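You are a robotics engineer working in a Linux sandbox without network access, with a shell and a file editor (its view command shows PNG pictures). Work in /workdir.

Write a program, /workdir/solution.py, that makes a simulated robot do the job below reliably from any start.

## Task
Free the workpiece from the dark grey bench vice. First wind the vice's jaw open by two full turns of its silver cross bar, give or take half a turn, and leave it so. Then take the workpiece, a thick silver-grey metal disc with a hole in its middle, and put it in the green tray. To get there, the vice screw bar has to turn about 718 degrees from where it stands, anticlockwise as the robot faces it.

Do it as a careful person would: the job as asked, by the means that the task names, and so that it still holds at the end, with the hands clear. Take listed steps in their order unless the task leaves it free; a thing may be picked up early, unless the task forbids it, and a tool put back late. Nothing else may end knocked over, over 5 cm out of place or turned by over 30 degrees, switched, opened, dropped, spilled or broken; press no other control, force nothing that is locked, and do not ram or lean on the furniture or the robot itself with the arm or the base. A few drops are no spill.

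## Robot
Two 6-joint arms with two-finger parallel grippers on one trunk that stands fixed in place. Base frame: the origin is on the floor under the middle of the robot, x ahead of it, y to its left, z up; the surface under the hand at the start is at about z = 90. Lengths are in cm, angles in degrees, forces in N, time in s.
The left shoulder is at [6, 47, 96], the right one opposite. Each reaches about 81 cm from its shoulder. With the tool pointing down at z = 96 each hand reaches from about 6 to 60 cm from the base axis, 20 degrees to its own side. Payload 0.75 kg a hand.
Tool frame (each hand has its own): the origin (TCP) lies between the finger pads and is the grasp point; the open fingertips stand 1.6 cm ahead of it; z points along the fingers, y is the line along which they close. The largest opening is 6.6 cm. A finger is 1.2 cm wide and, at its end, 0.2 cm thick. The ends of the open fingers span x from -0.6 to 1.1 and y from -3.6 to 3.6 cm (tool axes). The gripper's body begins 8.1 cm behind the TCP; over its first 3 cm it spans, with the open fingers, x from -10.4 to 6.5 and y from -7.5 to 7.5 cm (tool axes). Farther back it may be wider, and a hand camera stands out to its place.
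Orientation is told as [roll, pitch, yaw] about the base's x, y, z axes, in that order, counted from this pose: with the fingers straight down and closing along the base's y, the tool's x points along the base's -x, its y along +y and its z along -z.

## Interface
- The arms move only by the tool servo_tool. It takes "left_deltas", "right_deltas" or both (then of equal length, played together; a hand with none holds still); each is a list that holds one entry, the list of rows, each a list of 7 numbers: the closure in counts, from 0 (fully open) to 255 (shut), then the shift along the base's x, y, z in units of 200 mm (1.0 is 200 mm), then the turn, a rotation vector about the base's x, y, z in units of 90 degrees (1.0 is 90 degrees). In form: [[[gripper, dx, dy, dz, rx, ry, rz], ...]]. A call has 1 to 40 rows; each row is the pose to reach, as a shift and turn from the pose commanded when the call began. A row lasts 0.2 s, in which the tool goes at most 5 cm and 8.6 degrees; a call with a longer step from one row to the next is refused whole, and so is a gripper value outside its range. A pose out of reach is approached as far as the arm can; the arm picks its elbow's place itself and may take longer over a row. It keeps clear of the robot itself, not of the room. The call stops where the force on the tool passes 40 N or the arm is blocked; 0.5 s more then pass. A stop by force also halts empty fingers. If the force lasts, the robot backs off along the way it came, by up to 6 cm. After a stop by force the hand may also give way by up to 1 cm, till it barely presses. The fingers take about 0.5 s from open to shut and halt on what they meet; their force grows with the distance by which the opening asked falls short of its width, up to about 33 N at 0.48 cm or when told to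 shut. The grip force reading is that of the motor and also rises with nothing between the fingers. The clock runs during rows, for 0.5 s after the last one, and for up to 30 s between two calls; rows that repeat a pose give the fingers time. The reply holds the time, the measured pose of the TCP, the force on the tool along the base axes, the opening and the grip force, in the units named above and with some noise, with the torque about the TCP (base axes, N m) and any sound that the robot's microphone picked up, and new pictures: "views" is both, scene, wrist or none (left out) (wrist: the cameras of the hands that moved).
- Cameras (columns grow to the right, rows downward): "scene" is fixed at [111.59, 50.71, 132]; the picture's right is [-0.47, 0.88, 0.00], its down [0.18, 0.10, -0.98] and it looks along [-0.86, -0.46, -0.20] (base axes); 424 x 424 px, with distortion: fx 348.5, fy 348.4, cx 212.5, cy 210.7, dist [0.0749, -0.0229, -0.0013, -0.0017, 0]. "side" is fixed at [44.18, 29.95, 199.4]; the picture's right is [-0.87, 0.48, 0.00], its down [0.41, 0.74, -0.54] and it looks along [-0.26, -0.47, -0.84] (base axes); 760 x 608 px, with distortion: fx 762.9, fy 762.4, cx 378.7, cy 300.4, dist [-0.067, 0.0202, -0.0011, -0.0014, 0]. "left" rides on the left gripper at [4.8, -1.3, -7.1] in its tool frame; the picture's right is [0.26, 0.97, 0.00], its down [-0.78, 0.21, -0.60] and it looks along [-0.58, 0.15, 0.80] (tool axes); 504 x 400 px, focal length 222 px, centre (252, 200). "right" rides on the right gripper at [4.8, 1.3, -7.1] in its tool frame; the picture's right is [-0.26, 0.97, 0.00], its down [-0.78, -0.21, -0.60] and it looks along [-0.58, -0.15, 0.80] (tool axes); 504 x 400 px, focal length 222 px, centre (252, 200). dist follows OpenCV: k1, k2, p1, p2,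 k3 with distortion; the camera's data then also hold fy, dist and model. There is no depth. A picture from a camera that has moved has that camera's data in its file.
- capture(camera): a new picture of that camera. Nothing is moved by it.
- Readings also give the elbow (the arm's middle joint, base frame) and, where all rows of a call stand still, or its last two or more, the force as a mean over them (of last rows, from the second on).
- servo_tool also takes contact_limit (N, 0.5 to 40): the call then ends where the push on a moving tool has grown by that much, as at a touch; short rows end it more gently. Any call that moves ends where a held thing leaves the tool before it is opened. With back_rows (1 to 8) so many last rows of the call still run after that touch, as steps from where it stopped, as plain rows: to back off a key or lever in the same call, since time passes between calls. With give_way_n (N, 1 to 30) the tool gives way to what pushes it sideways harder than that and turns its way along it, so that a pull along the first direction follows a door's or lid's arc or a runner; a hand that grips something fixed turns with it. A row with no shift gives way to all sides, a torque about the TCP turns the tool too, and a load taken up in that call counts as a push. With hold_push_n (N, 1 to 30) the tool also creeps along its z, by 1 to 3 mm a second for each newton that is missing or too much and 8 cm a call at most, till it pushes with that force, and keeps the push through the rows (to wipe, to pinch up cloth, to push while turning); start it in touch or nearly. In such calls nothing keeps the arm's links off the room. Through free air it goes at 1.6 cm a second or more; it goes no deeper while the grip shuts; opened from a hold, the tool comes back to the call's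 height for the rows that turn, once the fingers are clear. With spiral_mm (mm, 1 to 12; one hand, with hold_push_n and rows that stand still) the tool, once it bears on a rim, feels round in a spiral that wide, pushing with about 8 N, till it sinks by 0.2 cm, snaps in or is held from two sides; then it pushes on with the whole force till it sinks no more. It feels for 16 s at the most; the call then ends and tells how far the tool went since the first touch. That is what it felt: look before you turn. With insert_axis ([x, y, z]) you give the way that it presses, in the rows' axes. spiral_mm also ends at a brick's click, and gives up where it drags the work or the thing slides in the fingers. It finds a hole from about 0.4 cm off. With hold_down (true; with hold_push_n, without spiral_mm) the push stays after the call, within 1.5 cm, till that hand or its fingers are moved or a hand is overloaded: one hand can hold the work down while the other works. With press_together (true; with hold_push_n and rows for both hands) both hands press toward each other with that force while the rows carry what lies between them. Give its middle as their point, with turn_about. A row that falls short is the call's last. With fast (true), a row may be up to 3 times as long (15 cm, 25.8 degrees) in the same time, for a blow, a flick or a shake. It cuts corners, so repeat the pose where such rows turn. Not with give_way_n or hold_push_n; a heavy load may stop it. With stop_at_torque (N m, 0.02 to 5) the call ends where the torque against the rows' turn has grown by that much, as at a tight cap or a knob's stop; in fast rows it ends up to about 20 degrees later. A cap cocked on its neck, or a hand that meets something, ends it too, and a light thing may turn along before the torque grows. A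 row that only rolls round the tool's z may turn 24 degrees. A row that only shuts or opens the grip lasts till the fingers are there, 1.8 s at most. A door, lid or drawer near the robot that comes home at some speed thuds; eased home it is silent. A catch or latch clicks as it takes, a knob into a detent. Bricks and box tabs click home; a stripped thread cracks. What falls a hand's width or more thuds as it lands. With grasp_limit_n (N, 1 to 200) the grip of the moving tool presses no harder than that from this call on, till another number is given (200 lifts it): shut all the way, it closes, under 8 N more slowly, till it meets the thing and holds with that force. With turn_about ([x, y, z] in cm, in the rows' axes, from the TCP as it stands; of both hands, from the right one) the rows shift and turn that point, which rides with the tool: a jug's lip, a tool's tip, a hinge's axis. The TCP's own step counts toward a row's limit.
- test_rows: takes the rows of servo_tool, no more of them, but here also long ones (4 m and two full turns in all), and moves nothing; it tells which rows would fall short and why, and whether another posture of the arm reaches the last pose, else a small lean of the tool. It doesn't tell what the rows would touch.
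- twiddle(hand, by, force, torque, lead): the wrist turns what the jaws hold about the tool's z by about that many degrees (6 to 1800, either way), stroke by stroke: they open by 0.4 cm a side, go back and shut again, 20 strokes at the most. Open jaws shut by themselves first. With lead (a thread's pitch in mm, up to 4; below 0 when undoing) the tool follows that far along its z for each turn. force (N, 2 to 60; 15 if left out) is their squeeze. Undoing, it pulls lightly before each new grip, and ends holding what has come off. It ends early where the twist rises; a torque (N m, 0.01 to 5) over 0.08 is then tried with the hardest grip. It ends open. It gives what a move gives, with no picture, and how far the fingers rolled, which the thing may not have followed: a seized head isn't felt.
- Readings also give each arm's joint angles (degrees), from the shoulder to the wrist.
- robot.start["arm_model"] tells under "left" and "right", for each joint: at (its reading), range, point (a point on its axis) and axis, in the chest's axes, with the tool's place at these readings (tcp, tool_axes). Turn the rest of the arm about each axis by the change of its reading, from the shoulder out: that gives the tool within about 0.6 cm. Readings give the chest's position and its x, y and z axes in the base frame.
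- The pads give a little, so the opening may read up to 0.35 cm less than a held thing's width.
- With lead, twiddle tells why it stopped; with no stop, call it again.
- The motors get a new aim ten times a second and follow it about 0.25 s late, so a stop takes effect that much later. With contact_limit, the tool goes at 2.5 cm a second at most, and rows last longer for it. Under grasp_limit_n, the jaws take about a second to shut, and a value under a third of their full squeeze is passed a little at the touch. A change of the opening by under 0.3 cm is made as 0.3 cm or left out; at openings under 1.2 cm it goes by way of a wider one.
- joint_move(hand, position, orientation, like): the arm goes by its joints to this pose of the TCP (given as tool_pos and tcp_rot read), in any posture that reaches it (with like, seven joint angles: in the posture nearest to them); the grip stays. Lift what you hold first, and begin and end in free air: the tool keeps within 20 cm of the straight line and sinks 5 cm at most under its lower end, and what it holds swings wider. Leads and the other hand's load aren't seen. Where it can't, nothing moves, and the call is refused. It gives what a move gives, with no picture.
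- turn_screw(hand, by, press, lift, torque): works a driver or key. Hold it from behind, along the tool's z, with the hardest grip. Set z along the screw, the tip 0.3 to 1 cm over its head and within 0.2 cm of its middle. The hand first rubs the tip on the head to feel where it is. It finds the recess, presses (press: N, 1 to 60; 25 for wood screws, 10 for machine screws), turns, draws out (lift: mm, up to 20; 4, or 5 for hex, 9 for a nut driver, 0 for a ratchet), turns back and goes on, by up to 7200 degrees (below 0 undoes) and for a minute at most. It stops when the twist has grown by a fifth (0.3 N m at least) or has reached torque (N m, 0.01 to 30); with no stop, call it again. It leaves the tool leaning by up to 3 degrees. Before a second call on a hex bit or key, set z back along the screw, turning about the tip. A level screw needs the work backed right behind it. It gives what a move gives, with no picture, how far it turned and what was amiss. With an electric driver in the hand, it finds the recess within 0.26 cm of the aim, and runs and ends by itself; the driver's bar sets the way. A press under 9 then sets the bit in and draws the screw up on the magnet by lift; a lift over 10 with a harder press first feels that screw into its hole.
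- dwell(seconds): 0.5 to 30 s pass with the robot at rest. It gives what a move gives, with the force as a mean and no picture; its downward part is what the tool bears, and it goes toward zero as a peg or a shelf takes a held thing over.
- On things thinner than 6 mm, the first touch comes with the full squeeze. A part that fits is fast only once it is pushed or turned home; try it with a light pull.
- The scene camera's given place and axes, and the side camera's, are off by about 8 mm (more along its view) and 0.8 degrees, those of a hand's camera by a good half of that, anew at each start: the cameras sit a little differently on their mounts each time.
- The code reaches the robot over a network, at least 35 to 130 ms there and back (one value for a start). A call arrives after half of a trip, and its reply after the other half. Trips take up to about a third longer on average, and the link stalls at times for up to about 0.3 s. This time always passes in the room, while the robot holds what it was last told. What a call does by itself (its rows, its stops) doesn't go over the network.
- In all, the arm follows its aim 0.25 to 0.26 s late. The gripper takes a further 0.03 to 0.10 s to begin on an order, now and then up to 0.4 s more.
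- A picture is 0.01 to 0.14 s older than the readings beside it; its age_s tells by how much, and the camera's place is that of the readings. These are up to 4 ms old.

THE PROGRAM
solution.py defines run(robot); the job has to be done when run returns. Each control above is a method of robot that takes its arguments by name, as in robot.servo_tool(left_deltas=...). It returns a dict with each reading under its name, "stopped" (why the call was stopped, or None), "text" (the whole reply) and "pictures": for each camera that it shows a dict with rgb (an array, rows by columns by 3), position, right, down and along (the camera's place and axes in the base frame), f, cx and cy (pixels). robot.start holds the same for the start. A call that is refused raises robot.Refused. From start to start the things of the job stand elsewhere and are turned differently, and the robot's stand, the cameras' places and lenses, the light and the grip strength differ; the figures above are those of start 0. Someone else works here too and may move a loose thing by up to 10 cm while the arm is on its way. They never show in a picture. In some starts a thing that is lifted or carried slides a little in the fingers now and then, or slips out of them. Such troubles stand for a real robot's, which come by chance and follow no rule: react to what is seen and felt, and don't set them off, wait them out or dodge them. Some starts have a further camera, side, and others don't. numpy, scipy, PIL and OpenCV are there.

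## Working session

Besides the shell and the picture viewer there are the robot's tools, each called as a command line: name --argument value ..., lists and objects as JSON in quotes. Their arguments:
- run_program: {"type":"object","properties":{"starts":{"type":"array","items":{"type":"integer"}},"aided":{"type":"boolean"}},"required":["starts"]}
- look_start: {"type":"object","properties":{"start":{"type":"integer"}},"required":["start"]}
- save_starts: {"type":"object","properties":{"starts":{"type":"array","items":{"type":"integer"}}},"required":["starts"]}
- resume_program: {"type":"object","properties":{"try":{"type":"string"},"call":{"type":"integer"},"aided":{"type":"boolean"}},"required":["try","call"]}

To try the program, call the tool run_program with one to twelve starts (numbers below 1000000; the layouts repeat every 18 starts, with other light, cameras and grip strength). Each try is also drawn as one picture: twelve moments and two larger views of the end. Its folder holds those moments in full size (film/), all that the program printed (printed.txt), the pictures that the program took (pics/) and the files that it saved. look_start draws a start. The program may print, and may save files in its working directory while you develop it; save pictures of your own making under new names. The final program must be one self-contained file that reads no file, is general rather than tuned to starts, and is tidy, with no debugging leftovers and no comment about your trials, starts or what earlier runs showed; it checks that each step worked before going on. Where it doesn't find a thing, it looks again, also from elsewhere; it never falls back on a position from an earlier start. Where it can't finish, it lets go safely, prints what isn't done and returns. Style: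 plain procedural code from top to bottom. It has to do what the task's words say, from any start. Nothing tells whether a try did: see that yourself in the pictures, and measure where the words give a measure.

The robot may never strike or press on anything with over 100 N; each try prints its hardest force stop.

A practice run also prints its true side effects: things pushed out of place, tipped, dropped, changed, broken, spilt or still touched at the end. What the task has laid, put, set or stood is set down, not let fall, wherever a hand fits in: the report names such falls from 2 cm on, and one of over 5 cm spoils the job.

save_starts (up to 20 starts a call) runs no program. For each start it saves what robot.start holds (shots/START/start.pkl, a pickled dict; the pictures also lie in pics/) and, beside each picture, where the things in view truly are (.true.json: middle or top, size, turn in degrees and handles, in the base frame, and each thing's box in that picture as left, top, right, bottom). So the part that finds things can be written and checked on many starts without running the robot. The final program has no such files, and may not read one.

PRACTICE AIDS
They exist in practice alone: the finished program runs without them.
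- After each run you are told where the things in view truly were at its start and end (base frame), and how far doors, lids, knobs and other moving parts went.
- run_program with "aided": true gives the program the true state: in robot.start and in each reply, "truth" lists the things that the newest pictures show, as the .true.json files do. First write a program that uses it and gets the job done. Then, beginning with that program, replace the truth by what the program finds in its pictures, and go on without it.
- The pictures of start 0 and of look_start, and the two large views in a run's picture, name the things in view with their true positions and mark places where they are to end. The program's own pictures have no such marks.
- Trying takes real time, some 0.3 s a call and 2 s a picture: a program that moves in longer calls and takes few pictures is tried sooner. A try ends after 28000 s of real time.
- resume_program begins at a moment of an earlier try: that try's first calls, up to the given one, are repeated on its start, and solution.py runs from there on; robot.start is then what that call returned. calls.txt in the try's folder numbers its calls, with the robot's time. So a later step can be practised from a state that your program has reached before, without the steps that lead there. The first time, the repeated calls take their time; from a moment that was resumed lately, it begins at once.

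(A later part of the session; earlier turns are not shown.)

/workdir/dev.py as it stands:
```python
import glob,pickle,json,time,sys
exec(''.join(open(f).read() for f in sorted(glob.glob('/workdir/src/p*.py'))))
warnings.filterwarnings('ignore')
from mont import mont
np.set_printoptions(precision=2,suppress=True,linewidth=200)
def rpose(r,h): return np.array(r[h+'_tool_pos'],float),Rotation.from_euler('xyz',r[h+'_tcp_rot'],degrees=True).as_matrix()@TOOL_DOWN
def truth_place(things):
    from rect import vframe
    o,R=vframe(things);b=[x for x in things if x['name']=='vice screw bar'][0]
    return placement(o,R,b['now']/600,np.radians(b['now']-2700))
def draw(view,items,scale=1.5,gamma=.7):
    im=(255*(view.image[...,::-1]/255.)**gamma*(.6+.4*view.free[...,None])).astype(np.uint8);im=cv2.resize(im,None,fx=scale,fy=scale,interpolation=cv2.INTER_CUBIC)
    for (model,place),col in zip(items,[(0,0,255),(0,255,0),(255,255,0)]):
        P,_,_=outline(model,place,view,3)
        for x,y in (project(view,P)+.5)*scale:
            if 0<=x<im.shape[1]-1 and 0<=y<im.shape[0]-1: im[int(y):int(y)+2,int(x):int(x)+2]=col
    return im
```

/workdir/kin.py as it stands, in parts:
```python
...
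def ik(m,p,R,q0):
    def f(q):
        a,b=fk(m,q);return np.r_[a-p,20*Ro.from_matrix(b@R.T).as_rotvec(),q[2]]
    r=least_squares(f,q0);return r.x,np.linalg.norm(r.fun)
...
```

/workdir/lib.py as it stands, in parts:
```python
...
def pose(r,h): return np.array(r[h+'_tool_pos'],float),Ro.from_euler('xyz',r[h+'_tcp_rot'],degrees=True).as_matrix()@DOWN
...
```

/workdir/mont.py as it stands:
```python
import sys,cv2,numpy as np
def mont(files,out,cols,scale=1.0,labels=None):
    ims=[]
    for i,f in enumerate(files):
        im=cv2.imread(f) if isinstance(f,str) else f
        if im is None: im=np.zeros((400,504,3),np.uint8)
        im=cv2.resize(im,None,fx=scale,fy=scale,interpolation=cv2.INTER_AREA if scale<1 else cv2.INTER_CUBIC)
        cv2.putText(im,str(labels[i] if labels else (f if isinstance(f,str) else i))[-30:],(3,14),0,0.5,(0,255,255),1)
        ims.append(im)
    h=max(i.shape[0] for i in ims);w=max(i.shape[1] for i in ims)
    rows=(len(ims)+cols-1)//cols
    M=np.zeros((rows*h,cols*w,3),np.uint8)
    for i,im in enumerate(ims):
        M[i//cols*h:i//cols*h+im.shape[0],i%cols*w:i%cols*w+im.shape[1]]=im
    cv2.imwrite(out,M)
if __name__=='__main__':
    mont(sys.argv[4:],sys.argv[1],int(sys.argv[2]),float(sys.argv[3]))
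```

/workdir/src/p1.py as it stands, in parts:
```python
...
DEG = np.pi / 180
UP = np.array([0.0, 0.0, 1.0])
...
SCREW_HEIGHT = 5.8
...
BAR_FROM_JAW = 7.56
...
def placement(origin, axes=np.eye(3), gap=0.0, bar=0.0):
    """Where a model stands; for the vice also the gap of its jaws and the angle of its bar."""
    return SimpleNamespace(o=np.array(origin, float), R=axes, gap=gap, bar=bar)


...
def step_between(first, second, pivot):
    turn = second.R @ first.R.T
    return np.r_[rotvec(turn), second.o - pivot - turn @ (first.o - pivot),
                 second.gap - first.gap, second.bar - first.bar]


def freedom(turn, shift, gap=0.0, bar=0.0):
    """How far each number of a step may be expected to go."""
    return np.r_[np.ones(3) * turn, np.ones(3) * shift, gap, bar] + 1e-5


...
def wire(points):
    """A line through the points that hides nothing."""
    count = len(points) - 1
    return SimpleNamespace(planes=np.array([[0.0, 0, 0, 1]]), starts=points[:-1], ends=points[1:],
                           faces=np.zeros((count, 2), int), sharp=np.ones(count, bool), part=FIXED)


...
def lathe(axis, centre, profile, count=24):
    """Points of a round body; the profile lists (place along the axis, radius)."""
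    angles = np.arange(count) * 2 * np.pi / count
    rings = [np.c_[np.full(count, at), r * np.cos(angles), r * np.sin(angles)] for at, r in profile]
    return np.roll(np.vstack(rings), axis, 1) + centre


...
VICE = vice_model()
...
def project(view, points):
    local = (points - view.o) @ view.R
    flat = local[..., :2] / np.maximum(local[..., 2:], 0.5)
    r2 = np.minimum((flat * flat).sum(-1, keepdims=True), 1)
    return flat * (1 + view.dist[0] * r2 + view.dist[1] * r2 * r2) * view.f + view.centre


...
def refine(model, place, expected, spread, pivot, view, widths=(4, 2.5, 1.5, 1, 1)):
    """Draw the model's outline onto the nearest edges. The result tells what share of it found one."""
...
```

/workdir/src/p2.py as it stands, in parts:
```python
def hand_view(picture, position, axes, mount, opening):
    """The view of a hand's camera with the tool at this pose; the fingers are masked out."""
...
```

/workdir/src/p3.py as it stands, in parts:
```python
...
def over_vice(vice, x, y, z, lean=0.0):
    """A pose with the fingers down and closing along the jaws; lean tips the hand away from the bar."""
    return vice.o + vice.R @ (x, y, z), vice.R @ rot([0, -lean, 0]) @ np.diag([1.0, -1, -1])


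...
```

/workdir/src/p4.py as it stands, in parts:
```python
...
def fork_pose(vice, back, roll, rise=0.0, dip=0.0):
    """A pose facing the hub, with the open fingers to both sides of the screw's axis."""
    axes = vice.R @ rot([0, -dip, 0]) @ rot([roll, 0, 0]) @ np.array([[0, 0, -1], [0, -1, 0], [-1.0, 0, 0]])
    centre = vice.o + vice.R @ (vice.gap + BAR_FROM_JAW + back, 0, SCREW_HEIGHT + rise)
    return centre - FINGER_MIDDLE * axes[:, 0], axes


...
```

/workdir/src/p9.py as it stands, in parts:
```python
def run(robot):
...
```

```bash
cd /workdir; cat > ana.py <<'E'
from dev import *
def load(run):
    if not run.startswith('runs'): run=sorted(glob.glob('runs/*_start'+run))[-1]
    return pickle.load(open(run+'/log.pkl','rb'))
def NS(d): return SimpleNamespace(**d)
def fits(L):
    out=[];now=None
    for i,(n,kw,r) in enumerate(L):
        for t in r.get('truth',[]):
            if t['name']=='vice screw bar': now=t['now']-2700
        if n=='capture': pic=r['pictures'][kw['camera']]
        if n in('servo_tool','start','joint_move'): last=r
        if n=='fit': out.append((i,NS(kw),pic,last,now))
    return out
def view_of(k,pic,last): return hand_view(pic,*k.pose,NS(k.mount),last[k.side+'_grip_width'])
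def table(L):
    for j,(i,k,pic,last,now) in enumerate(fits(L)):
        f,p=NS(k.fit),NS(k.prior);d=step_between(p,f,k.pose[0]);loc=f.R.T@(k.pose[0]-f.o)-[f.gap+BAR_FROM_JAW,0,SCREW_HEIGHT];x=f.R.T@k.pose[1][:,0]
        print(f'{j:3d} {i:4d} {k.side[0]} m{f.match:.2f} b{f.bar_match:.2f} M{f.merit:4.0f} dR{(p.R.T@d[:3]/DEG).round(1)} dt{(p.R.T@d[3:6]).round(1)} gap{f.gap:.2f} bar{f.bar/DEG:5.0f} exp{p.bar/DEG:5.0f} true{now or 0:5.0f} tcp{loc.round(1)} roll{np.arctan2(x[1],-x[2])/DEG:5.0f}')
def show(L,idx,cols=4,scale=.9):
    F=fits(L);mont([draw(view_of(*F[j][1:4]),[(VICE,NS(F[j][1].fit))],1) for j in idx],'v/a.png',cols,scale,idx)
def calls(L,a,b):
    for i in range(a,min(b,len(L))):
        n,kw,r=L[i]
        if n=='servo_tool':
            h='left' if 'left_deltas' in kw else 'right';row=np.array(kw[h+'_deltas'][0][-1]);d=row[1:4]*20;AX=np.array([[-.7071,.7071,0],[-.7071,-.7071,0],[0,0,1]])
            p=np.array(r[h+'_tool_pos']);p0=np.array([x for x in L[:i] if x[0] in('start','servo_tool','joint_move')][-1][2][h+'_tool_pos'])
            print(i,h[0],int(row[0]),'cmd',AX@d,(AX@row[4:]*90).round(0),'got',AX@(p-p0),'z',p[2],'F',(AX@r[h+'_contact_force']).round(0),'T',(AX@r[h+'_ft_torque']).round(1),'w',r[h+'_grip_width'],(r['stopped'] or '')[:40])
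        else: print(i,n)
if __name__=='__main__':
    L=load(sys.argv[1])
    if len(sys.argv)==2: table(L)
    elif sys.argv[2]=='c': calls(L,int(sys.argv[3]),int(sys.argv[4]))
    else: show(L,list(eval(sys.argv[2])),*map(eval,sys.argv[3:]))
E
python3 ana.py 4; python3 ana.py 4 "range(16)"
```

```text
  0    3 r m0.61 b0.31 M 276 dR[-1.9 -1.1 -1.2] dt[-0.6  1.7  0.6] gap4.48 bar    1 exp    0 true    2 tcp[-2.1 -5.1 17.3] roll  -76
  1    7 r m0.64 b0.29 M 323 dR[ 0.  -0.1 -0.2] dt[ 0.3  0.2 -0.4] gap4.52 bar    2 exp    1 true    2 tcp[-4.4 -0.1 18.5] roll   81
  2   10 r m0.67 b0.54 M 384 dR[-0.1  0.2  0.1] dt[0.  0.2 0. ] gap4.53 bar    1 exp    2 true    2 tcp[-8.  -0.2 15.4] roll -163
  3   15 l m0.61 b0.68 M 188 dR[ 2.6  1.9 -4.9] dt[ 0.4  0.5 -0. ] gap4.52 bar    2 exp    1 true    2 tcp[10.6 -0.7 13.3] roll    3
  4   18 l m0.65 b0.64 M 208 dR[ 0.1 -2.8 -0.7] dt[ 0.7  0.1 -0.7] gap4.52 bar    2 exp    2 true    2 tcp[ 8.1 -0.1  6.5] roll    1
  5   21 l m0.66 b0.83 M 287 dR[-0.7 -1.8  1.4] dt[-0.  -0.4 -0.5] gap4.52 bar    2 exp    2 true    2 tcp[5.7 0.9 0.6] roll  -60
  6   25 l m0.64 b0.77 M 315 dR[-0.1  0.2 -0. ] dt[-0.1  0.2  0. ] gap4.52 bar    1 exp    2 true    2 tcp[3.6 0.1 0.1] roll  -61
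  7   30 l m0.65 b0.78 M 343 dR[-0.2 -0.3 -0.2] dt[0.  0.2 0. ] gap4.52 bar    2 exp    1 true    2 tcp[ 0.3 -0.1  0.1] roll  -61
  8   34 l m0.61 b0.60 M 225 dR[-0.   0.6  0.1] dt[-0.2 -0.   0.2] gap4.53 bar   11 exp    6 true   11 tcp[ 0.4 -0.  -0.1] roll  -12
  9   39 l m0.55 b0.45 M 252 dR[ 0.  -0.5 -0.1] dt[ 0.1 -0.1 -0.1] gap4.59 bar   49 exp   44 true   49 tcp[ 0.3 -0.1 -0.1] roll   26
 10   44 l m0.59 b0.47 M 292 dR[-0.1  0.1 -0.1] dt[0.  0.1 0. ] gap4.60 bar   51 exp   49 true   52 tcp[ 0.2 -0.1 -0. ] roll   28
 11   49 l m0.58 b0.49 M 284 dR[0.2 0.1 0.2] dt[ 0.   0.1 -0. ] gap4.61 bar   53 exp   51 true   54 tcp[ 0.2 -0.   0. ] roll   31
 12   57 l m0.64 b0.64 M 272 dR[-0.3 -0.4  0.1] dt[-0.  -0.5  0. ] gap4.61 bar   54 exp   53 true   54 tcp[5.5 0.4 0.8] roll    2
 13   60 l m0.63 b0.64 M 239 dR[0.1 0.1 0.1] dt[ 0.  -0.  -0.1] gap4.61 bar   54 exp   54 true   54 tcp[5.8 0.3 0.3] roll   -8
 14   65 l m0.61 b0.63 M 243 dR[-0.1  0.  -0.1] dt[-0.1  0.2  0. ] gap4.61 bar   54 exp   54 true   54 tcp[ 3.5 -0.2  0.1] roll   -9
 15   70 l m0.59 b0.60 M 244 dR[ 0.1 -0.4  0. ] dt[-0.   0.3  0.1] gap4.61 bar   54 exp   54 true   54 tcp[ 0.6 -0.1 -0. ] roll   -9
 16   75 l m0.60 b0.51 M 304 dR[ 0.1  0.4 -0.2] dt[ 0.1 -0.  -0.1] gap4.61 bar   54 exp   54 true   54 tcp[0.1 0.  0.3] roll   29
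 17   80 l m0.56 b0.46 M 273 dR[-0.1  0.2  0.2] dt[0.  0.1 0. ] gap4.61 bar   54 exp   54 true   54 tcp[0.  0.2 0.3] roll   31
 18   85 l m0.56 b0.48 M 272 dR[ 0.3  0.  -0.2] dt[ 0.   0.1 -0. ] gap4.61 bar   54 exp   54 true   55 tcp[-0.   0.2  0.4] roll   31
 19   93 l m0.63 b0.65 M 273 dR[-0.4 -0.3  0.2] dt[-0.1 -0.5  0. ] gap4.61 bar   55 exp   54 true   55 tcp[5.6 0.5 0.7] roll    4
 20   96 l m0.63 b0.64 M 239 dR[ 0.1  0.1 -0. ] dt[ 0.  0. -0.] gap4.61 bar   55 exp   55 true   55 tcp[5.6 0.2 0.5] roll   -8
 21  101 l m0.63 b0.64 M 253 dR[-0.1  0.1 -0.1] dt[-0.   0.1 -0. ] gap4.61 bar   55 exp   55 true   55 tcp[ 3.5 -0.1  0.1] roll   -8
 22  106 l m0.59 b0.57 M 238 dR[-0.  -0.4  0.1] dt[-0.   0.2  0.1] gap4.61 bar   55 exp   55 true   55 tcp[ 0.5 -0.1  0. ] roll   -8
 23  111 l m0.60 b0.49 M 305 dR[ 0.2  0.4 -0.2] dt[ 0.1  0.  -0.1] gap4.61 bar   55 exp   55 true   55 tcp[ 0.1 -0.   0.2] roll   29
 24  116 l m0.57 b0.50 M 284 dR[0.1 0.1 0.2] dt[0.  0.1 0. ] gap4.61 bar   54 exp   55 true   55 tcp[0.  0.1 0.3] roll   31
 25  121 l m0.55 b0.50 M 267 dR[ 0.   0.  -0.1] dt[-0.  0.  0.] gap4.61 bar   55 exp   54 true   55 tcp[-0.   0.2  0.3] roll   32
 26  129 l m0.64 b0.66 M 266 dR[-0.2 -0.4  0.1] dt[-0.  -0.5  0. ] gap4.61 bar   55 exp   55 true   55 tcp[5.4 0.4 0.8] roll    3
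 27  132 l m0.63 b0.63 M 238 dR[0.1 0.1 0.1] dt[ 0. -0. -0.] gap4.61 bar   55 exp   55 true   55 tcp[5.8 0.3 0.4] roll   -7
 28  138 l m0.63 b0.66 M 256 dR[-0.   0.1 -0.1] dt[ 0.   0.2 -0. ] gap4.61 bar   55 exp   55 true   55 tcp[ 3.5 -0.1  0.3] roll   -8
 29  143 l m0.59 b0.61 M 239 dR[ 0.  -0.1 -0. ] dt[-0.1  0.2  0.1] gap4.61 bar   55 exp   55 true   55 tcp[ 0.6 -0.2  0.1] roll   -8
 30  148 l m0.59 b0.49 M 296 dR[ 0.1  0.2 -0.1] dt[ 0.1  0.  -0.1] gap4.61 bar   55 exp   55 true   55 tcp[0.1 0.  0.4] roll   29
 31  153 l m0.57 b0.50 M 285 dR[-0.1  0.   0.1] dt[0.1 0.1 0. ] gap4.61 bar   55 exp   55 true   55 tcp[0.1 0.2 0.5] roll   31
 32  158 l m0.56 b0.51 M 272 dR[ 0.2  0.2 -0.1] dt[-0.   0.1 -0. ] gap4.61 bar   55 exp   55 true   55 tcp[0.1 0.3 0.5] roll   32
 33  166 l m0.64 b0.65 M 269 dR[-0.3 -0.4  0.4] dt[-0.1 -0.5 -0. ] gap4.61 bar   55 exp   55 true   55 tcp[5.6 0.4 0.8] roll    4
 34  169 l m0.64 b0.66 M 245 dR[ 0.1  0.1 -0.1] dt[-0.  0.  0.] gap4.61 bar   55 exp   55 true   55 tcp[5.7 0.2 0.7] roll   -7
 35  174 l m0.63 b0.65 M 249 dR[ 0.   0.  -0.2] dt[ 0.   0.2 -0. ] gap4.61 bar   55 exp   55 true   55 tcp[ 3.4 -0.2  0.1] roll   -8
 36  179 l m0.59 b0.59 M 237 dR[ 0.  -0.3  0.1] dt[-0.   0.2  0.1] gap4.61 bar   56 exp   55 true   55 tcp[ 0.8 -0.1  0. ] roll   -8
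 37  184 l m0.60 b0.49 M 299 dR[ 0.2  0.5 -0.1] dt[ 0.1  0.  -0.1] gap4.61 bar   55 exp   56 true   55 tcp[ 0.1 -0.   0.2] roll   29
 38  189 l m0.56 b0.49 M 280 dR[-0.   0.1  0.1] dt[0.1 0.1 0. ] gap4.61 bar   55 exp   55 true   55 tcp[-0.   0.1  0.3] roll   31
 39  194 l m0.56 b0.49 M 271 dR[ 0.1  0.  -0.2] dt[-0.  0.  0.] gap4.61 bar   55 exp   55 true   55 tcp[-0.   0.3  0.4] roll   32
 40  202 l m0.63 b0.65 M 277 dR[-0.3 -0.3  0.3] dt[-0.  -0.5 -0. ] gap4.61 bar   55 exp   55 true   55 tcp[5.6 0.5 0.7] roll    4
 41  205 l m0.63 b0.66 M 242 dR[-0.  -0.  -0.1] dt[-0.  0.  0.] gap4.61 bar   55 exp   55 true   55 tcp[5.6 0.2 0.5] roll   -7
 42  210 l m0.63 b0.64 M 246 dR[ 0.   0.1 -0.1] dt[-0.   0.2 -0. ] gap4.61 bar   55 exp   55 true   55 tcp[ 3.4 -0.2  0.2] roll   -8
 43  215 l m0.58 b0.59 M 237 dR[-0.  -0.4  0.1] dt[-0.   0.2  0.1] gap4.61 bar   56 exp   55 true   55 tcp[ 0.7 -0.1 -0.1] roll   -7
 44  220 l m0.58 b0.47 M 293 dR[ 0.1  0.5 -0.2] dt[ 0.1  0.  -0.1] gap4.61 bar   55 exp   56 true   55 tcp[0.  0.1 0.4] roll   29
 45  225 l m0.57 b0.47 M 282 dR[0.  0.2 0.1] dt[ 0.   0.1 -0. ] gap4.61 bar   55 exp   55 true   55 tcp[0.  0.1 0.3] roll   31
 46  230 l m0.55 b0.50 M 270 dR[ 0.1 -0.  -0.2] dt[-0.  0.  0.] gap4.61 bar   55 exp   55 true   55 tcp[-0.   0.3  0.4] roll   32
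 47  238 l m0.64 b0.67 M 268 dR[-0.3 -0.3  0.3] dt[-0.1 -0.5 -0. ] gap4.61 bar   55 exp   55 true   55 tcp[5.6 0.4 0.7] roll    4
 48  241 l m0.63 b0.67 M 245 dR[0.  0.1 0.1] dt[ 0.1 -0.  -0. ] gap4.61 bar   55 exp   55 true   55 tcp[5.7 0.3 0.6] roll   -7
 49  246 l m0.63 b0.65 M 248 dR[-0.  -0.  -0.2] dt[-0.1  0.2  0. ] gap4.61 bar   55 exp   55 true   55 tcp[ 3.5 -0.2  0.2] roll   -8
 50  251 l m0.59 b0.57 M 240 dR[ 0.  -0.5  0.1] dt[-0.   0.2  0.1] gap4.61 bar   56 exp   55 true   55 tcp[ 0.5 -0.1  0. ] roll   -8
 51  256 l m0.62 b0.49 M 315 dR[ 0.   0.6 -0.4] dt[ 0.1  0.  -0.1] gap4.61 bar   55 exp   56 true   55 tcp[ 0.1 -0.1  0.1] roll   29
 52  261 l m0.57 b0.50 M 281 dR[0.1 0.1 0.2] dt[ 0.   0.1 -0. ] gap4.61 bar   55 exp   55 true   55 tcp[0.  0.1 0.3] roll   31
 53  266 l m0.56 b0.51 M 276 dR[ 0.1 -0.  -0.1] dt[0. 0. 0.] gap4.61 bar   55 exp   55 true   55 tcp[-0.   0.2  0.3] roll   32
 54  274 l m0.62 b0.64 M 256 dR[-0.2 -0.2  0.3] dt[-0.1 -0.5 -0. ] gap4.61 bar   55 exp   55 true   55 tcp[5.5 0.5 0.7] roll    3
 55  277 l m0.64 b0.65 M 247 dR[ 0.  -0.  -0.1] dt[ 0. -0. -0.] gap4.61 bar   55 exp   55 true   55 tcp[5.7 0.3 0.6] roll   -7
 56  282 l m0.62 b0.63 M 248 dR[-0.   0.1  0. ] dt[-0.   0.1  0. ] gap4.61 bar   55 exp   55 true   55 tcp[ 3.6 -0.1  0.2] roll   -7
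 57  287 l m0.59 b0.60 M 242 dR[ 0.1 -0.5  0. ] dt[0.  0.3 0.1] gap4.61 bar   56 exp   55 true   55 tcp[ 0.5 -0.1 -0. ] roll   -8
 58  292 l m0.61 b0.51 M 302 dR[ 0.1  0.5 -0.2] dt[ 0.   0.  -0.1] gap4.61 bar   55 exp   56 true   55 tcp[ 0.2 -0.1  0. ] roll   29
 59  297 l m0.56 b0.45 M 272 dR[0.  0.1 0.2] dt[ 0.   0.1 -0. ] gap4.61 bar   55 exp   55 true   55 tcp[0.  0.1 0.2] roll   31
 60  302 l m0.56 b0.52 M 276 dR[ 0.1  0.1 -0.1] dt[0. 0. 0.] gap4.61 bar   55 exp   55 true   55 tcp[-0.   0.2  0.3] roll   32
 61  310 l m0.64 b0.66 M 278 dR[-0.3 -0.4  0.2] dt[-0.1 -0.5 -0. ] gap4.61 bar   55 exp   55 true   55 tcp[5.5 0.4 0.7] roll    4
 62  313 l m0.62 b0.63 M 233 dR[0.2 0.1 0. ] dt[ 0.  -0.  -0.1] gap4.61 bar   55 exp   55 true   55 tcp[5.7 0.1 0.3] roll   -7
 63  318 l m0.63 b0.63 M 246 dR[-0.1 -0.1 -0.1] dt[-0.   0.2  0. ] gap4.61 bar   55 exp   55 true   55 tcp[ 3.5 -0.3  0.1] roll   -7
 64  323 l m0.59 b0.60 M 241 dR[ 0.  -0.3  0.1] dt[-0.   0.3  0.1] gap4.61 bar   56 exp   55 true   55 tcp[ 0.4 -0.2  0.1] roll   -8
 65  328 l m0.57 b0.47 M 271 dR[-0.   0.4 -0.3] dt[ 0.1 -0.  -0.1] gap4.61 bar   55 exp   56 true   55 tcp[ 0.3 -0.2  0.2] roll   29
 66  333 l m0.59 b0.51 M 298 dR[0.2 0.1 0.1] dt[0.1 0.  0. ] gap4.61 bar   55 exp   55 true   55 tcp[ 0.1 -0.   0.2] roll   30
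 67  338 l m0.56 b0.49 M 274 dR[0.  0.1 0.1] dt[ 0.  0. -0.] gap4.61 bar   55 exp   55 true   55 tcp[0.  0.3 0.5] roll   32
 68  346 l m0.65 b0.67 M 273 dR[-0.4 -0.4  0.2] dt[-0.1 -0.4 -0. ] gap4.61 bar   55 exp   55 true   55 tcp[5.6 0.3 0.8] roll    3
 69  349 l m0.64 b0.67 M 247 dR[0.2 0.1 0.1] dt[0. 0. 0.] gap4.61 bar   55 exp   55 true   55 tcp[5.7 0.2 0.5] roll   -7
 70  354 l m0.63 b0.65 M 249 dR[-0.   0.1 -0.2] dt[-0.   0.1  0. ] gap4.61 bar   55 exp   55 true   55 tcp[ 3.5 -0.1  0.2] roll   -8
 71  359 l m0.59 b0.61 M 243 dR[ 0.  -0.2 -0. ] dt[-0.1  0.2  0.1] gap4.61 bar   56 exp   55 true   55 tcp[ 0.6 -0.2  0.2] roll   -7
 72  364 l m0.60 b0.49 M 302 dR[0.  0.3 0. ] dt[ 0.1  0.  -0.1] gap4.61 bar   55 exp   56 true   55 tcp[0.2 0.  0.3] roll   29
 73  369 l m0.56 b0.49 M 277 dR[0.1 0.1 0. ] dt[ 0.   0.1 -0. ] gap4.61 bar   55 exp   55 true   55 tcp[0.  0.2 0.4] roll   31
 74  374 l m0.56 b0.49 M 278 dR[ 0.1  0.  -0.1] dt[-0.   0.1  0. ] gap4.61 bar   55 exp   55 true   55 tcp[-0.   0.3  0.4] roll   32
 75  382 l m0.65 b0.66 M 271 dR[-0.5 -0.3  0.2] dt[-0.1 -0.5 -0. ] gap4.61 bar   55 exp   55 true   55 tcp[5.6 0.4 0.8] roll    3
 76  388 r m0.67 b0.38 M 332 dR[ 0.1 -0.1  0.1] dt[ 0.1 -0.2 -0.1] gap4.57 bar   56 exp   55 true   55 tcp[-3.8  0.3 17.9] roll    5
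 77  392 r m0.67 b0.49 M 380 dR[ 0.1  0.1 -0.2] dt[-0.1  0.2  0. ] gap4.63 bar   55 exp   56 true   55 tcp[-8.2 -0.2 15.1] roll   96
 78  397 r m0.67 b0.32 M 470 dR[-0.9  0.1 -0.5] dt[0.1 0.  0.1] gap4.60 bar   56 exp   55 true   55 tcp[-8.7  0.5 10.2] roll  176
 79  402 r m0.68 b0.28 M 485 dR[-0.1  0.1 -0.1] dt[-0.  0. -0.] gap4.60 bar   56 exp   56 true   55 tcp[-8.6  0.6  8.3] roll -179
 80  406 r m0.69 b0.00 M 152 dR[ 0.3  1.4 -0.3] dt[-0.2  1.5  0. ] gap4.60 bar   56 exp   56 true   55 tcp[-29.3  -0.4  10.8] roll  177
```

View /workdir/v/a.png

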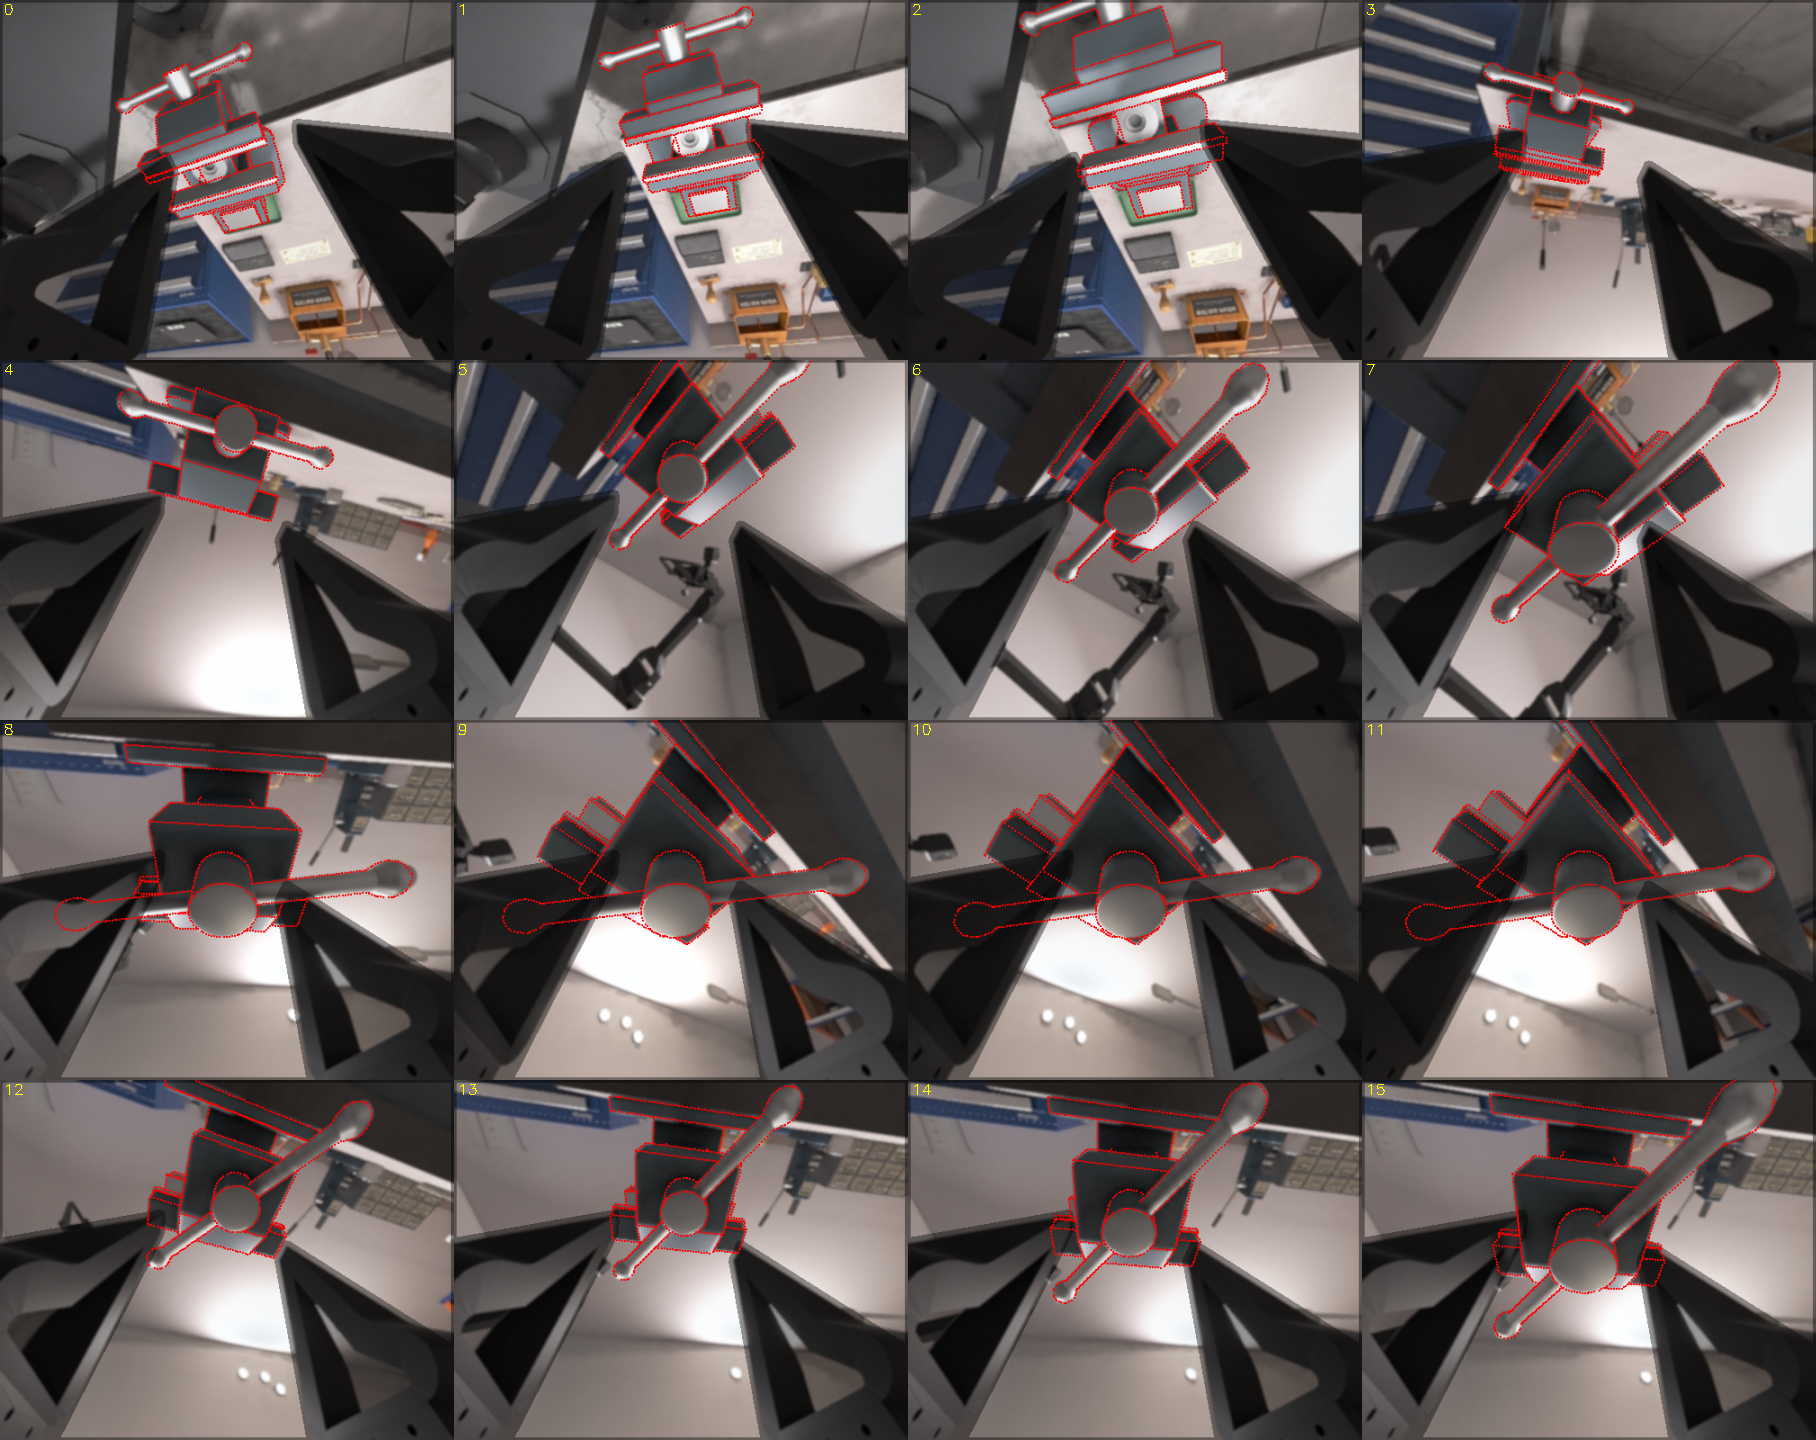

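```bash
cd /workdir && python3 ana.py 4 c 12 58; python3 - <<'E'
from ana import *
L=load('4')
for i in (13,19,31,35,37,40,47): print(i,L[i][0],L[i][1].get('like'),L[i][2].get('left_joint angles'))
print(L[13][2]['text'][:900]);print(L[47][2]['text'][:1500]);print(L[14][2].keys())
E
```

```text
12 r 0 cmd [ 0.63 -0.17 -0.36] [1. 3. 0.] got [0.42 0.13 0.13] z 117.14 F [-10.  -6.  13.] T [ 0.2 -0.4  0.1] w 6.6 
13 joint_move
14 capture
15 fit
16 l 0 cmd [-1.72  0.61 -8.1 ] [ 2. 28. -5.] got [-1.91  0.61 -7.49] z 102.19 F [-2.  1.  5.] T [-0.   0.   0.4] w 6.6 
17 capture
18 fit
19 l 0 cmd [-2.64  0.1  -6.46] [-61.  22. -12.] got [-2.52  0.44 -6.44] z 95.75 F [-3.  4.  6.] T [ 0.  -0.4 -0.1] w 6.6 
20 capture
21 fit
22 l 0 cmd [-1.01 -0.44 -0.27] [-1. -1.  2.] got [-0.69 -0.7  -0.76] z 94.99 F [12. -7.  4.] T [-0.   0.3  0.1] w 6.6 
23 l 0 cmd [-1.34 -0.18  0.21] [ 1. -0.  0.] got [-1.43 -0.08  0.26] z 95.25 F [12. -8.  4.] T [-0.1  0.3  0.1] w 6.6 
24 capture
25 fit
26 l 0 cmd [-1.03 -0.04 -0.01] [ 0.  0. -0.] got [-0.86 -0.13 -0.22] z 95.03 F [11. -7.  4.] T [-0.   0.2  0.2] w 6.6 
27 l 0 cmd [-1.21  0.05  0.2 ] [-0.  0.  0.] got [-1.19  0.13  0.19] z 95.22 F [12. -8.  3.] T [0.  0.2 0.2] w 6.6 
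28 l 0 cmd [-1.06 -0.12  0.  ] [-0.  0.  0.] got [-1.17 -0.13  0.  ] z 95.22 F [12. -8.  4.] T [0.1 0.2 0.2] w 6.6 
29 capture
30 fit
31 l 0 cmd [0.15 0.11 0.1 ] [46. -1.  1.] got [-0.15  0.01  0.  ] z 95.22 F [3. 0. 3.] T [-1.2  0.4  0.4] w 6.6 
32 l 0 cmd [0.3  0.11 0.1 ] [ 5. -0. -0.] got [ 0.02 -0.02  0.  ] z 95.22 F [-9.  6. -1.] T [-0.5  0.3  0.5] w 6.6 
33 capture
34 fit
35 l 0 cmd [ 0.12 -0.04  0.24] [44.  0.  1.] got [ 0.11 -0.13 -0.04] z 95.18 F [ 2. -5. -0.] T [-0.5  0.3 -0.2] w 6.6 
36 l 0 cmd [0.01 0.09 0.28] [ 7.  1. -1.] got [0.01 0.01 0.  ] z 95.18 F [ 7. -7. -0.] T [-0.5  0.5 -0.1] w 6.6 
37 l 0 cmd [0.   0.08 0.28] [ 6.  1. -1.] got [-0.04  0.01 -0.01] z 95.17 F [ 7. -7. -1.] T [-0.5  0.4  0.1] w 6.6 
38 capture
39 fit
40 l 0 cmd [ 0.26 -0.07  0.09] [52.  1.  1.] got [-0.01  0.01  0.  ] z 95.17 F [ 9. -8. -2.] T [-0.5  0.6 -0.1] w 6.6 
41 l 0 cmd [ 0.27 -0.08  0.09] [52.  1.  1.] got [-0.02  0.04  0.  ] z 95.17 F [ 10. -11.  -2.] T [-0.5  0.5 -0.2] w 6.6 
42 l 0 cmd [ 0.29 -0.12  0.09] [51.  2.  1.] got [0.01 0.03 0.02] z 95.19 F [ 15. -12.   0.] T [-0.4  0.6 -0.1] w 6.6 
43 capture
44 fit
45 l 0 cmd [ 0.31 -0.06 -0.05] [96.  2.  4.] got [-0.01  0.01  0.  ] z 95.19 F [14. -9. -1.] T [-0.6  0.4  0.1] w 6.6 
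46 l 0 cmd [ 0.32 -0.07 -0.05] [96.  2.  4.] got [0.02 0.02 0.03] z 95.22 F [ 17. -14.   0.] T [-0.5  0.5 -0.1] w 6.6 
47 l 0 cmd [ 0.3  -0.09 -0.08] [95.  3.  4.] got [-0.03  0.06  0.03] z 95.25 F [ 15. -13.  -1.] T [-0.5  0.4  0. ] w 6.6 
48 capture
49 fit
50 l 0 cmd [0. 0. 0.] [-30.  -1.  -3.] got [ 0.04  0.98 -0.16] z 95.09 F [ 3. -1. -3.] T [-0.   0.3  0.2] w 6.6 
51 l 0 cmd [ 1.06 -0.12  0.16] [ 0.  4. -1.] got [ 0.72 -0.04  0.03] z 95.12 F [-12.   8.  -4.] T [ 0.  -0.3 -0.1] w 6.6 
52 l 0 cmd [ 1.4  -0.19  0.29] [0. 0. 0.] got [ 1.25 -0.28 -0.09] z 95.03 F [-13.   9.  -7.] T [ 0.  -0.3 -0.2] w 6.6 
53 l 0 cmd [ 1.2  -0.04  0.54] [0. 0. 0.] got [1.33 0.   0.77] z 95.8 F [-13.   8.  -7.] T [-0.1 -0.3 -0.2] w 6.6 
54 l 0 cmd [ 0.93 -0.15 -0.06] [ 0. -0. -0.] got [ 0.85 -0.1  -0.06] z 95.74 F [-12.   9.  -9.] T [-0.  -0.3 -0.2] w 6.6 
55 l 0 cmd [ 1.14 -0.17  0.16] [ 0. -0. -0.] got [ 1.09 -0.21  0.3 ] z 96.04 F [-13.   8.  -9.] T [-0.1 -0.3 -0.3] w 6.6 
56 capture
57 fit
13 joint_move [73.21322979785309, 10, 0, 100, 0, -60, 0] [82.2, 14.5, 0.0, 72.3, -27.8, 65.1, 46.5]
19 servo_tool None [83.8, 30.7, 0.0, 107.9, -134.7, 56.3, 93.3]
31 servo_tool None [79.4, 36.6, 0.0, 96.3, -133.1, 50.6, 129.4]
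35 servo_tool None [79.5, 36.4, 0.0, 96.5, -132.3, 50.6, 173.4]
37 servo_tool None [79.6, 36.3, 0.0, 96.2, -131.2, 50.2, 173.9]
40 servo_tool None [79.6, 36.3, 0.0, 96.0, -130.7, 50.0, 173.9]
47 servo_tool None [80.3, 36.3, 0.0, 94.5, -126.0, 49.4, 174.0]
t: 19.1
left_tool_pos: [21.46, -3.9, 109.68]
left_tcp_rot: [1.0, -39.0, -41.5]
left_contact_force: [-0.8, 14.7, -5.5]
left_ft_torque: [0.25, 0.09, 0.13]
left_grip_width: 6.6
left_gripper_force: 0.0
left_joint angles: [82.2, 14.5, 0.0, 72.3, -27.8, 65.1, 46.5]
left_elbow: [7.81, 33.79, 123.52]
right_tool_pos: [29.4, -47.46, 117.09]
right_tcp_rot: [2.2, -1.0, -0.2]
right_contact_force: [10.1, -2.0, 9.5]
right_ft_torque: [0.08, 0.37, 0.08]
right_grip_width: 6.6
right_gripper_force: 0.0
right_joint angles: [-3.0, -20.4, 0.0, 89.2, 2.4, 110.4, -2.1]
right_elbow: [1.09, -46.68, 126.21]
chest position: [0.01, -0.02, 96.01]
chest axes: [[1.0, 0.0, 0.0], [0.0, 1.0, 0.0], [0.0, 0.0, 1.0]]
t: 45.5
left_tool_pos: [28.31, -10.98, 95.25]
left_tcp_rot: [-80.5, -57.7, 39.7]
left_contact_force: [-0.9, 19.8, -1.4]
left_ft_torque: [0.03, -0.62, 0.02]
left_grip_width: 6.6
left_gripper_force: 0.5
left_joint angles: [80.3, 36.3, 0.0, 94.5, -126.0, 49.4, 174.0]
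left_elbow: [9.8, 24.8, 116.59]
left hand out of reach, approached as far as the arm can: row 1 (row 1: joint 6 at its end (1 is at the shoulder); short by 0.3 cm and 6.0 degrees)
right_tool_pos: [29.27, -47.41, 117.09]
right_tcp_rot: [2.1, -1.2, -0.1]
right_contact_force: [3.3, -0.3, 0.8]
right_ft_torque: [0.01, 0.08, 0.03]
right_grip_width: 6.6
right_gripper_force: 0.2
right_joint angles: [-2.9, -20.8, 0.0, 89.5, 2.3, 110.2, -2.0]
right_elbow: [0.89, -46.69, 126.2]
left joints allow a turn about the tool's z of: [350.0, 0.0]
chest position: [0.01, -0.01, 96.01]
chest axes: [[1.0, 0.0, 0.0], [0.0, 1.0, -0.0001], [0.0, 0.0001, 1.0]]
dict_keys(['stopped', 'text', 'taken', 'truth', 'pictures'])
```

```bash
cd /workdir && cat > t11.py <<'E'
from dev import *
import kin
np.set_printoptions(precision=0)
r=pickle.load(open('shots/0/start.pkl','rb'))
seen=set()
for s in range(18):
    tp=truth_place(json.load(open(f'shots/{s}/pics/000_side.true.json'))['things'])
    key=tuple(tp.o.round(0))
    if key in seen: continue
    seen.add(key);o=[]
    for b,rise,dip in((9,14,10),(9,3,10),(5.5,0,0),(.5,0,0)):
        q,e=kin.ik(r['arm_model']['left'],*fork_pose(tp,b,0,rise,dip*DEG),np.array([80,20,0,100,40,-60,-30.]));o.append(q[[0,1,3,4,5,6]])
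    print(s,tp.o[:2],*o)
    o=[]
    for x,z,l in((8,24,0),(4,21,0),(3.4,16,9),(-17.6,16,9),(-17.6,2,9),(-27,16,9),(-17,22,0)):
        q,e=kin.ik(r['arm_model']['right'],*over_vice(tp,x,0,z,l*DEG),np.array([0,0,0,90,0,90,0.]));o.append(q[[3,5,6]])
    print('      R',*o)
E
python3 t11.py
```

```text
0 [ 31. -27.] [ 95.  21.  85.  89. -49. -77.] [ 95.  30.  94.  75. -51. -55.] [ 92.  40.  89.  59. -58. -42.] [ 88.  46.  77.  59. -52. -46.]
      R [ 80. 105.  98.] [88. 99. 91.] [99. 89. 84.] [80. 97. 53.] [101.  72.  50.] [ 61. 104.  45.] [ 72. 103.  57.]
1 [ 27. -16.] [102.   3. 110.  86. -56. -68.] [102.  15. 119.  73. -60. -44.] [ 98.  27. 116.  59. -69. -31.] [ 92.  31. 108.  55. -64. -32.]
      R [ 61. 109. 112.] [ 73. 101. 106.] [ 87.  89. 100.] [82. 94. 70.] [102.  69.  66.] [ 69. 100.  58.] [ 71. 103.  74.]
2 [ 35. -16.] [ 90.   2. 112.  80. -45. -66.] [ 90.  14. 121.  63. -52. -40.] [ 87.  27. 117.  48. -64. -26.] [ 82.  31. 107.  45. -58. -28.]
      R [ 48. 113. 103.] [ 61. 104.  98.] [75. 93. 93.] [ 61. 101.  67.] [84. 76. 63.] [ 39. 111.  58.] [ 49. 110.  70.]
4 [ 38. -20.] [ 85.   8. 104.  79. -40. -67.] [ 85.  19. 112.  60. -47. -41.] [ 82.  31. 107.  45. -58. -28.] [ 78.  37.  96.  44. -52. -30.]
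      R [ 52. 111.  96.] [ 62. 104.  91.] [75. 94. 86.] [ 52. 105.  62.] [77. 79. 58.] [ 11. 123.  56.] [ 38. 114.  64.]
6 [ 27. -23.] [100.  16.  94.  89. -54. -74.] [100.  25. 102.  76. -56. -52.] [ 97.  36.  98.  61. -63. -39.] [ 92.  40.  89.  59. -58. -42.]
      R [ 78. 105. 107.] [ 87.  99. 100.] [99. 88. 93.] [87. 95. 59.] [107.  69.  56.] [ 72. 100.  49.] [ 78. 102.  64.]
7 [ 31. -20.] [ 96.   9. 104.  84. -50. -69.] [ 96.  19. 112.  70. -54. -46.] [ 92.  31. 108.  55. -64. -32.] [ 87.  36.  99.  53. -58. -35.]
      R [ 66. 107. 105.] [ 76. 100.  99.] [88. 89. 93.] [76. 97. 63.] [97. 72. 60.] [ 59. 104.  54.] [ 66. 104.  67.]
11 [ 35. -23.] [ 90.  14.  95.  84. -45. -72.] [ 90.  24. 104.  68. -49. -48.] [ 87.  36.  99.  53. -58. -35.] [ 83.  41.  88.  52. -52. -38.]
      R [ 68. 107.  97.] [ 77. 100.  91.] [88. 91. 85.] [ 68. 100.  58.] [90. 75. 54.] [ 44. 110.  50.] [ 59. 106.  61.]
13 [27. -9.] [105.  -9. 125.  86. -59. -66.] [105.   6. 134.  73. -63. -39.] [100.  19. 132.  58. -74. -24.] [ 93.  23. 125.  52. -69. -25.]
      R [ 28. 121. 115.] [ 52. 107. 110.] [ 70.  92. 106.] [72. 96. 78.] [93. 71. 74.] [ 62. 101.  67.] [ 58. 107.  83.]
```

```bash
cd /workdir && cat > t12.py <<'E'
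from ana import *
L=load('runs/007_start4');F=fits(L)
def ring(r,z,n=32):
    p=lathe(2,(0,0,0),[(z,r)],n);return wire(np.vstack([p,p[:1]]))
DISC=[ring(2.25,1.2),ring(1.0,1.2),ring(.62,.9)]
ims=[]
for j in(2,77,78,79):
    i,k,pic,last,now=F[j];v=view_of(k,pic,last);f=NS(k.fit);p=placement(f.o+f.R@(f.gap-2.25,.5,8.7),f.R)
    d=refine(DISC[:1],p,p,freedom(0,.3),p.o,v);print(f.R.T@(d.o-f.o),d.match)
    x,y=(project(v,d.o+UP)*4).astype(int);ims.append(draw(v,[(DISC,d)],4)[y-220:y+220,x-250:x+250])
for j in(79,80):
    i,k,pic,last,now=F[j];v=view_of(k,pic,last);ims.append(draw(v,[(VICE,NS(k.fit))],1))
mont(ims,'v/a.png',3)
E
python3 t12.py
```

```text
[2.28 0.51 8.67] 0.6622537327336703
[2.42 0.49 8.67] 0.6320752014126925
[2.33 0.51 8.53] 0.6421824263795298
[2.41 0.46 8.63] 0.5958064556965892
```

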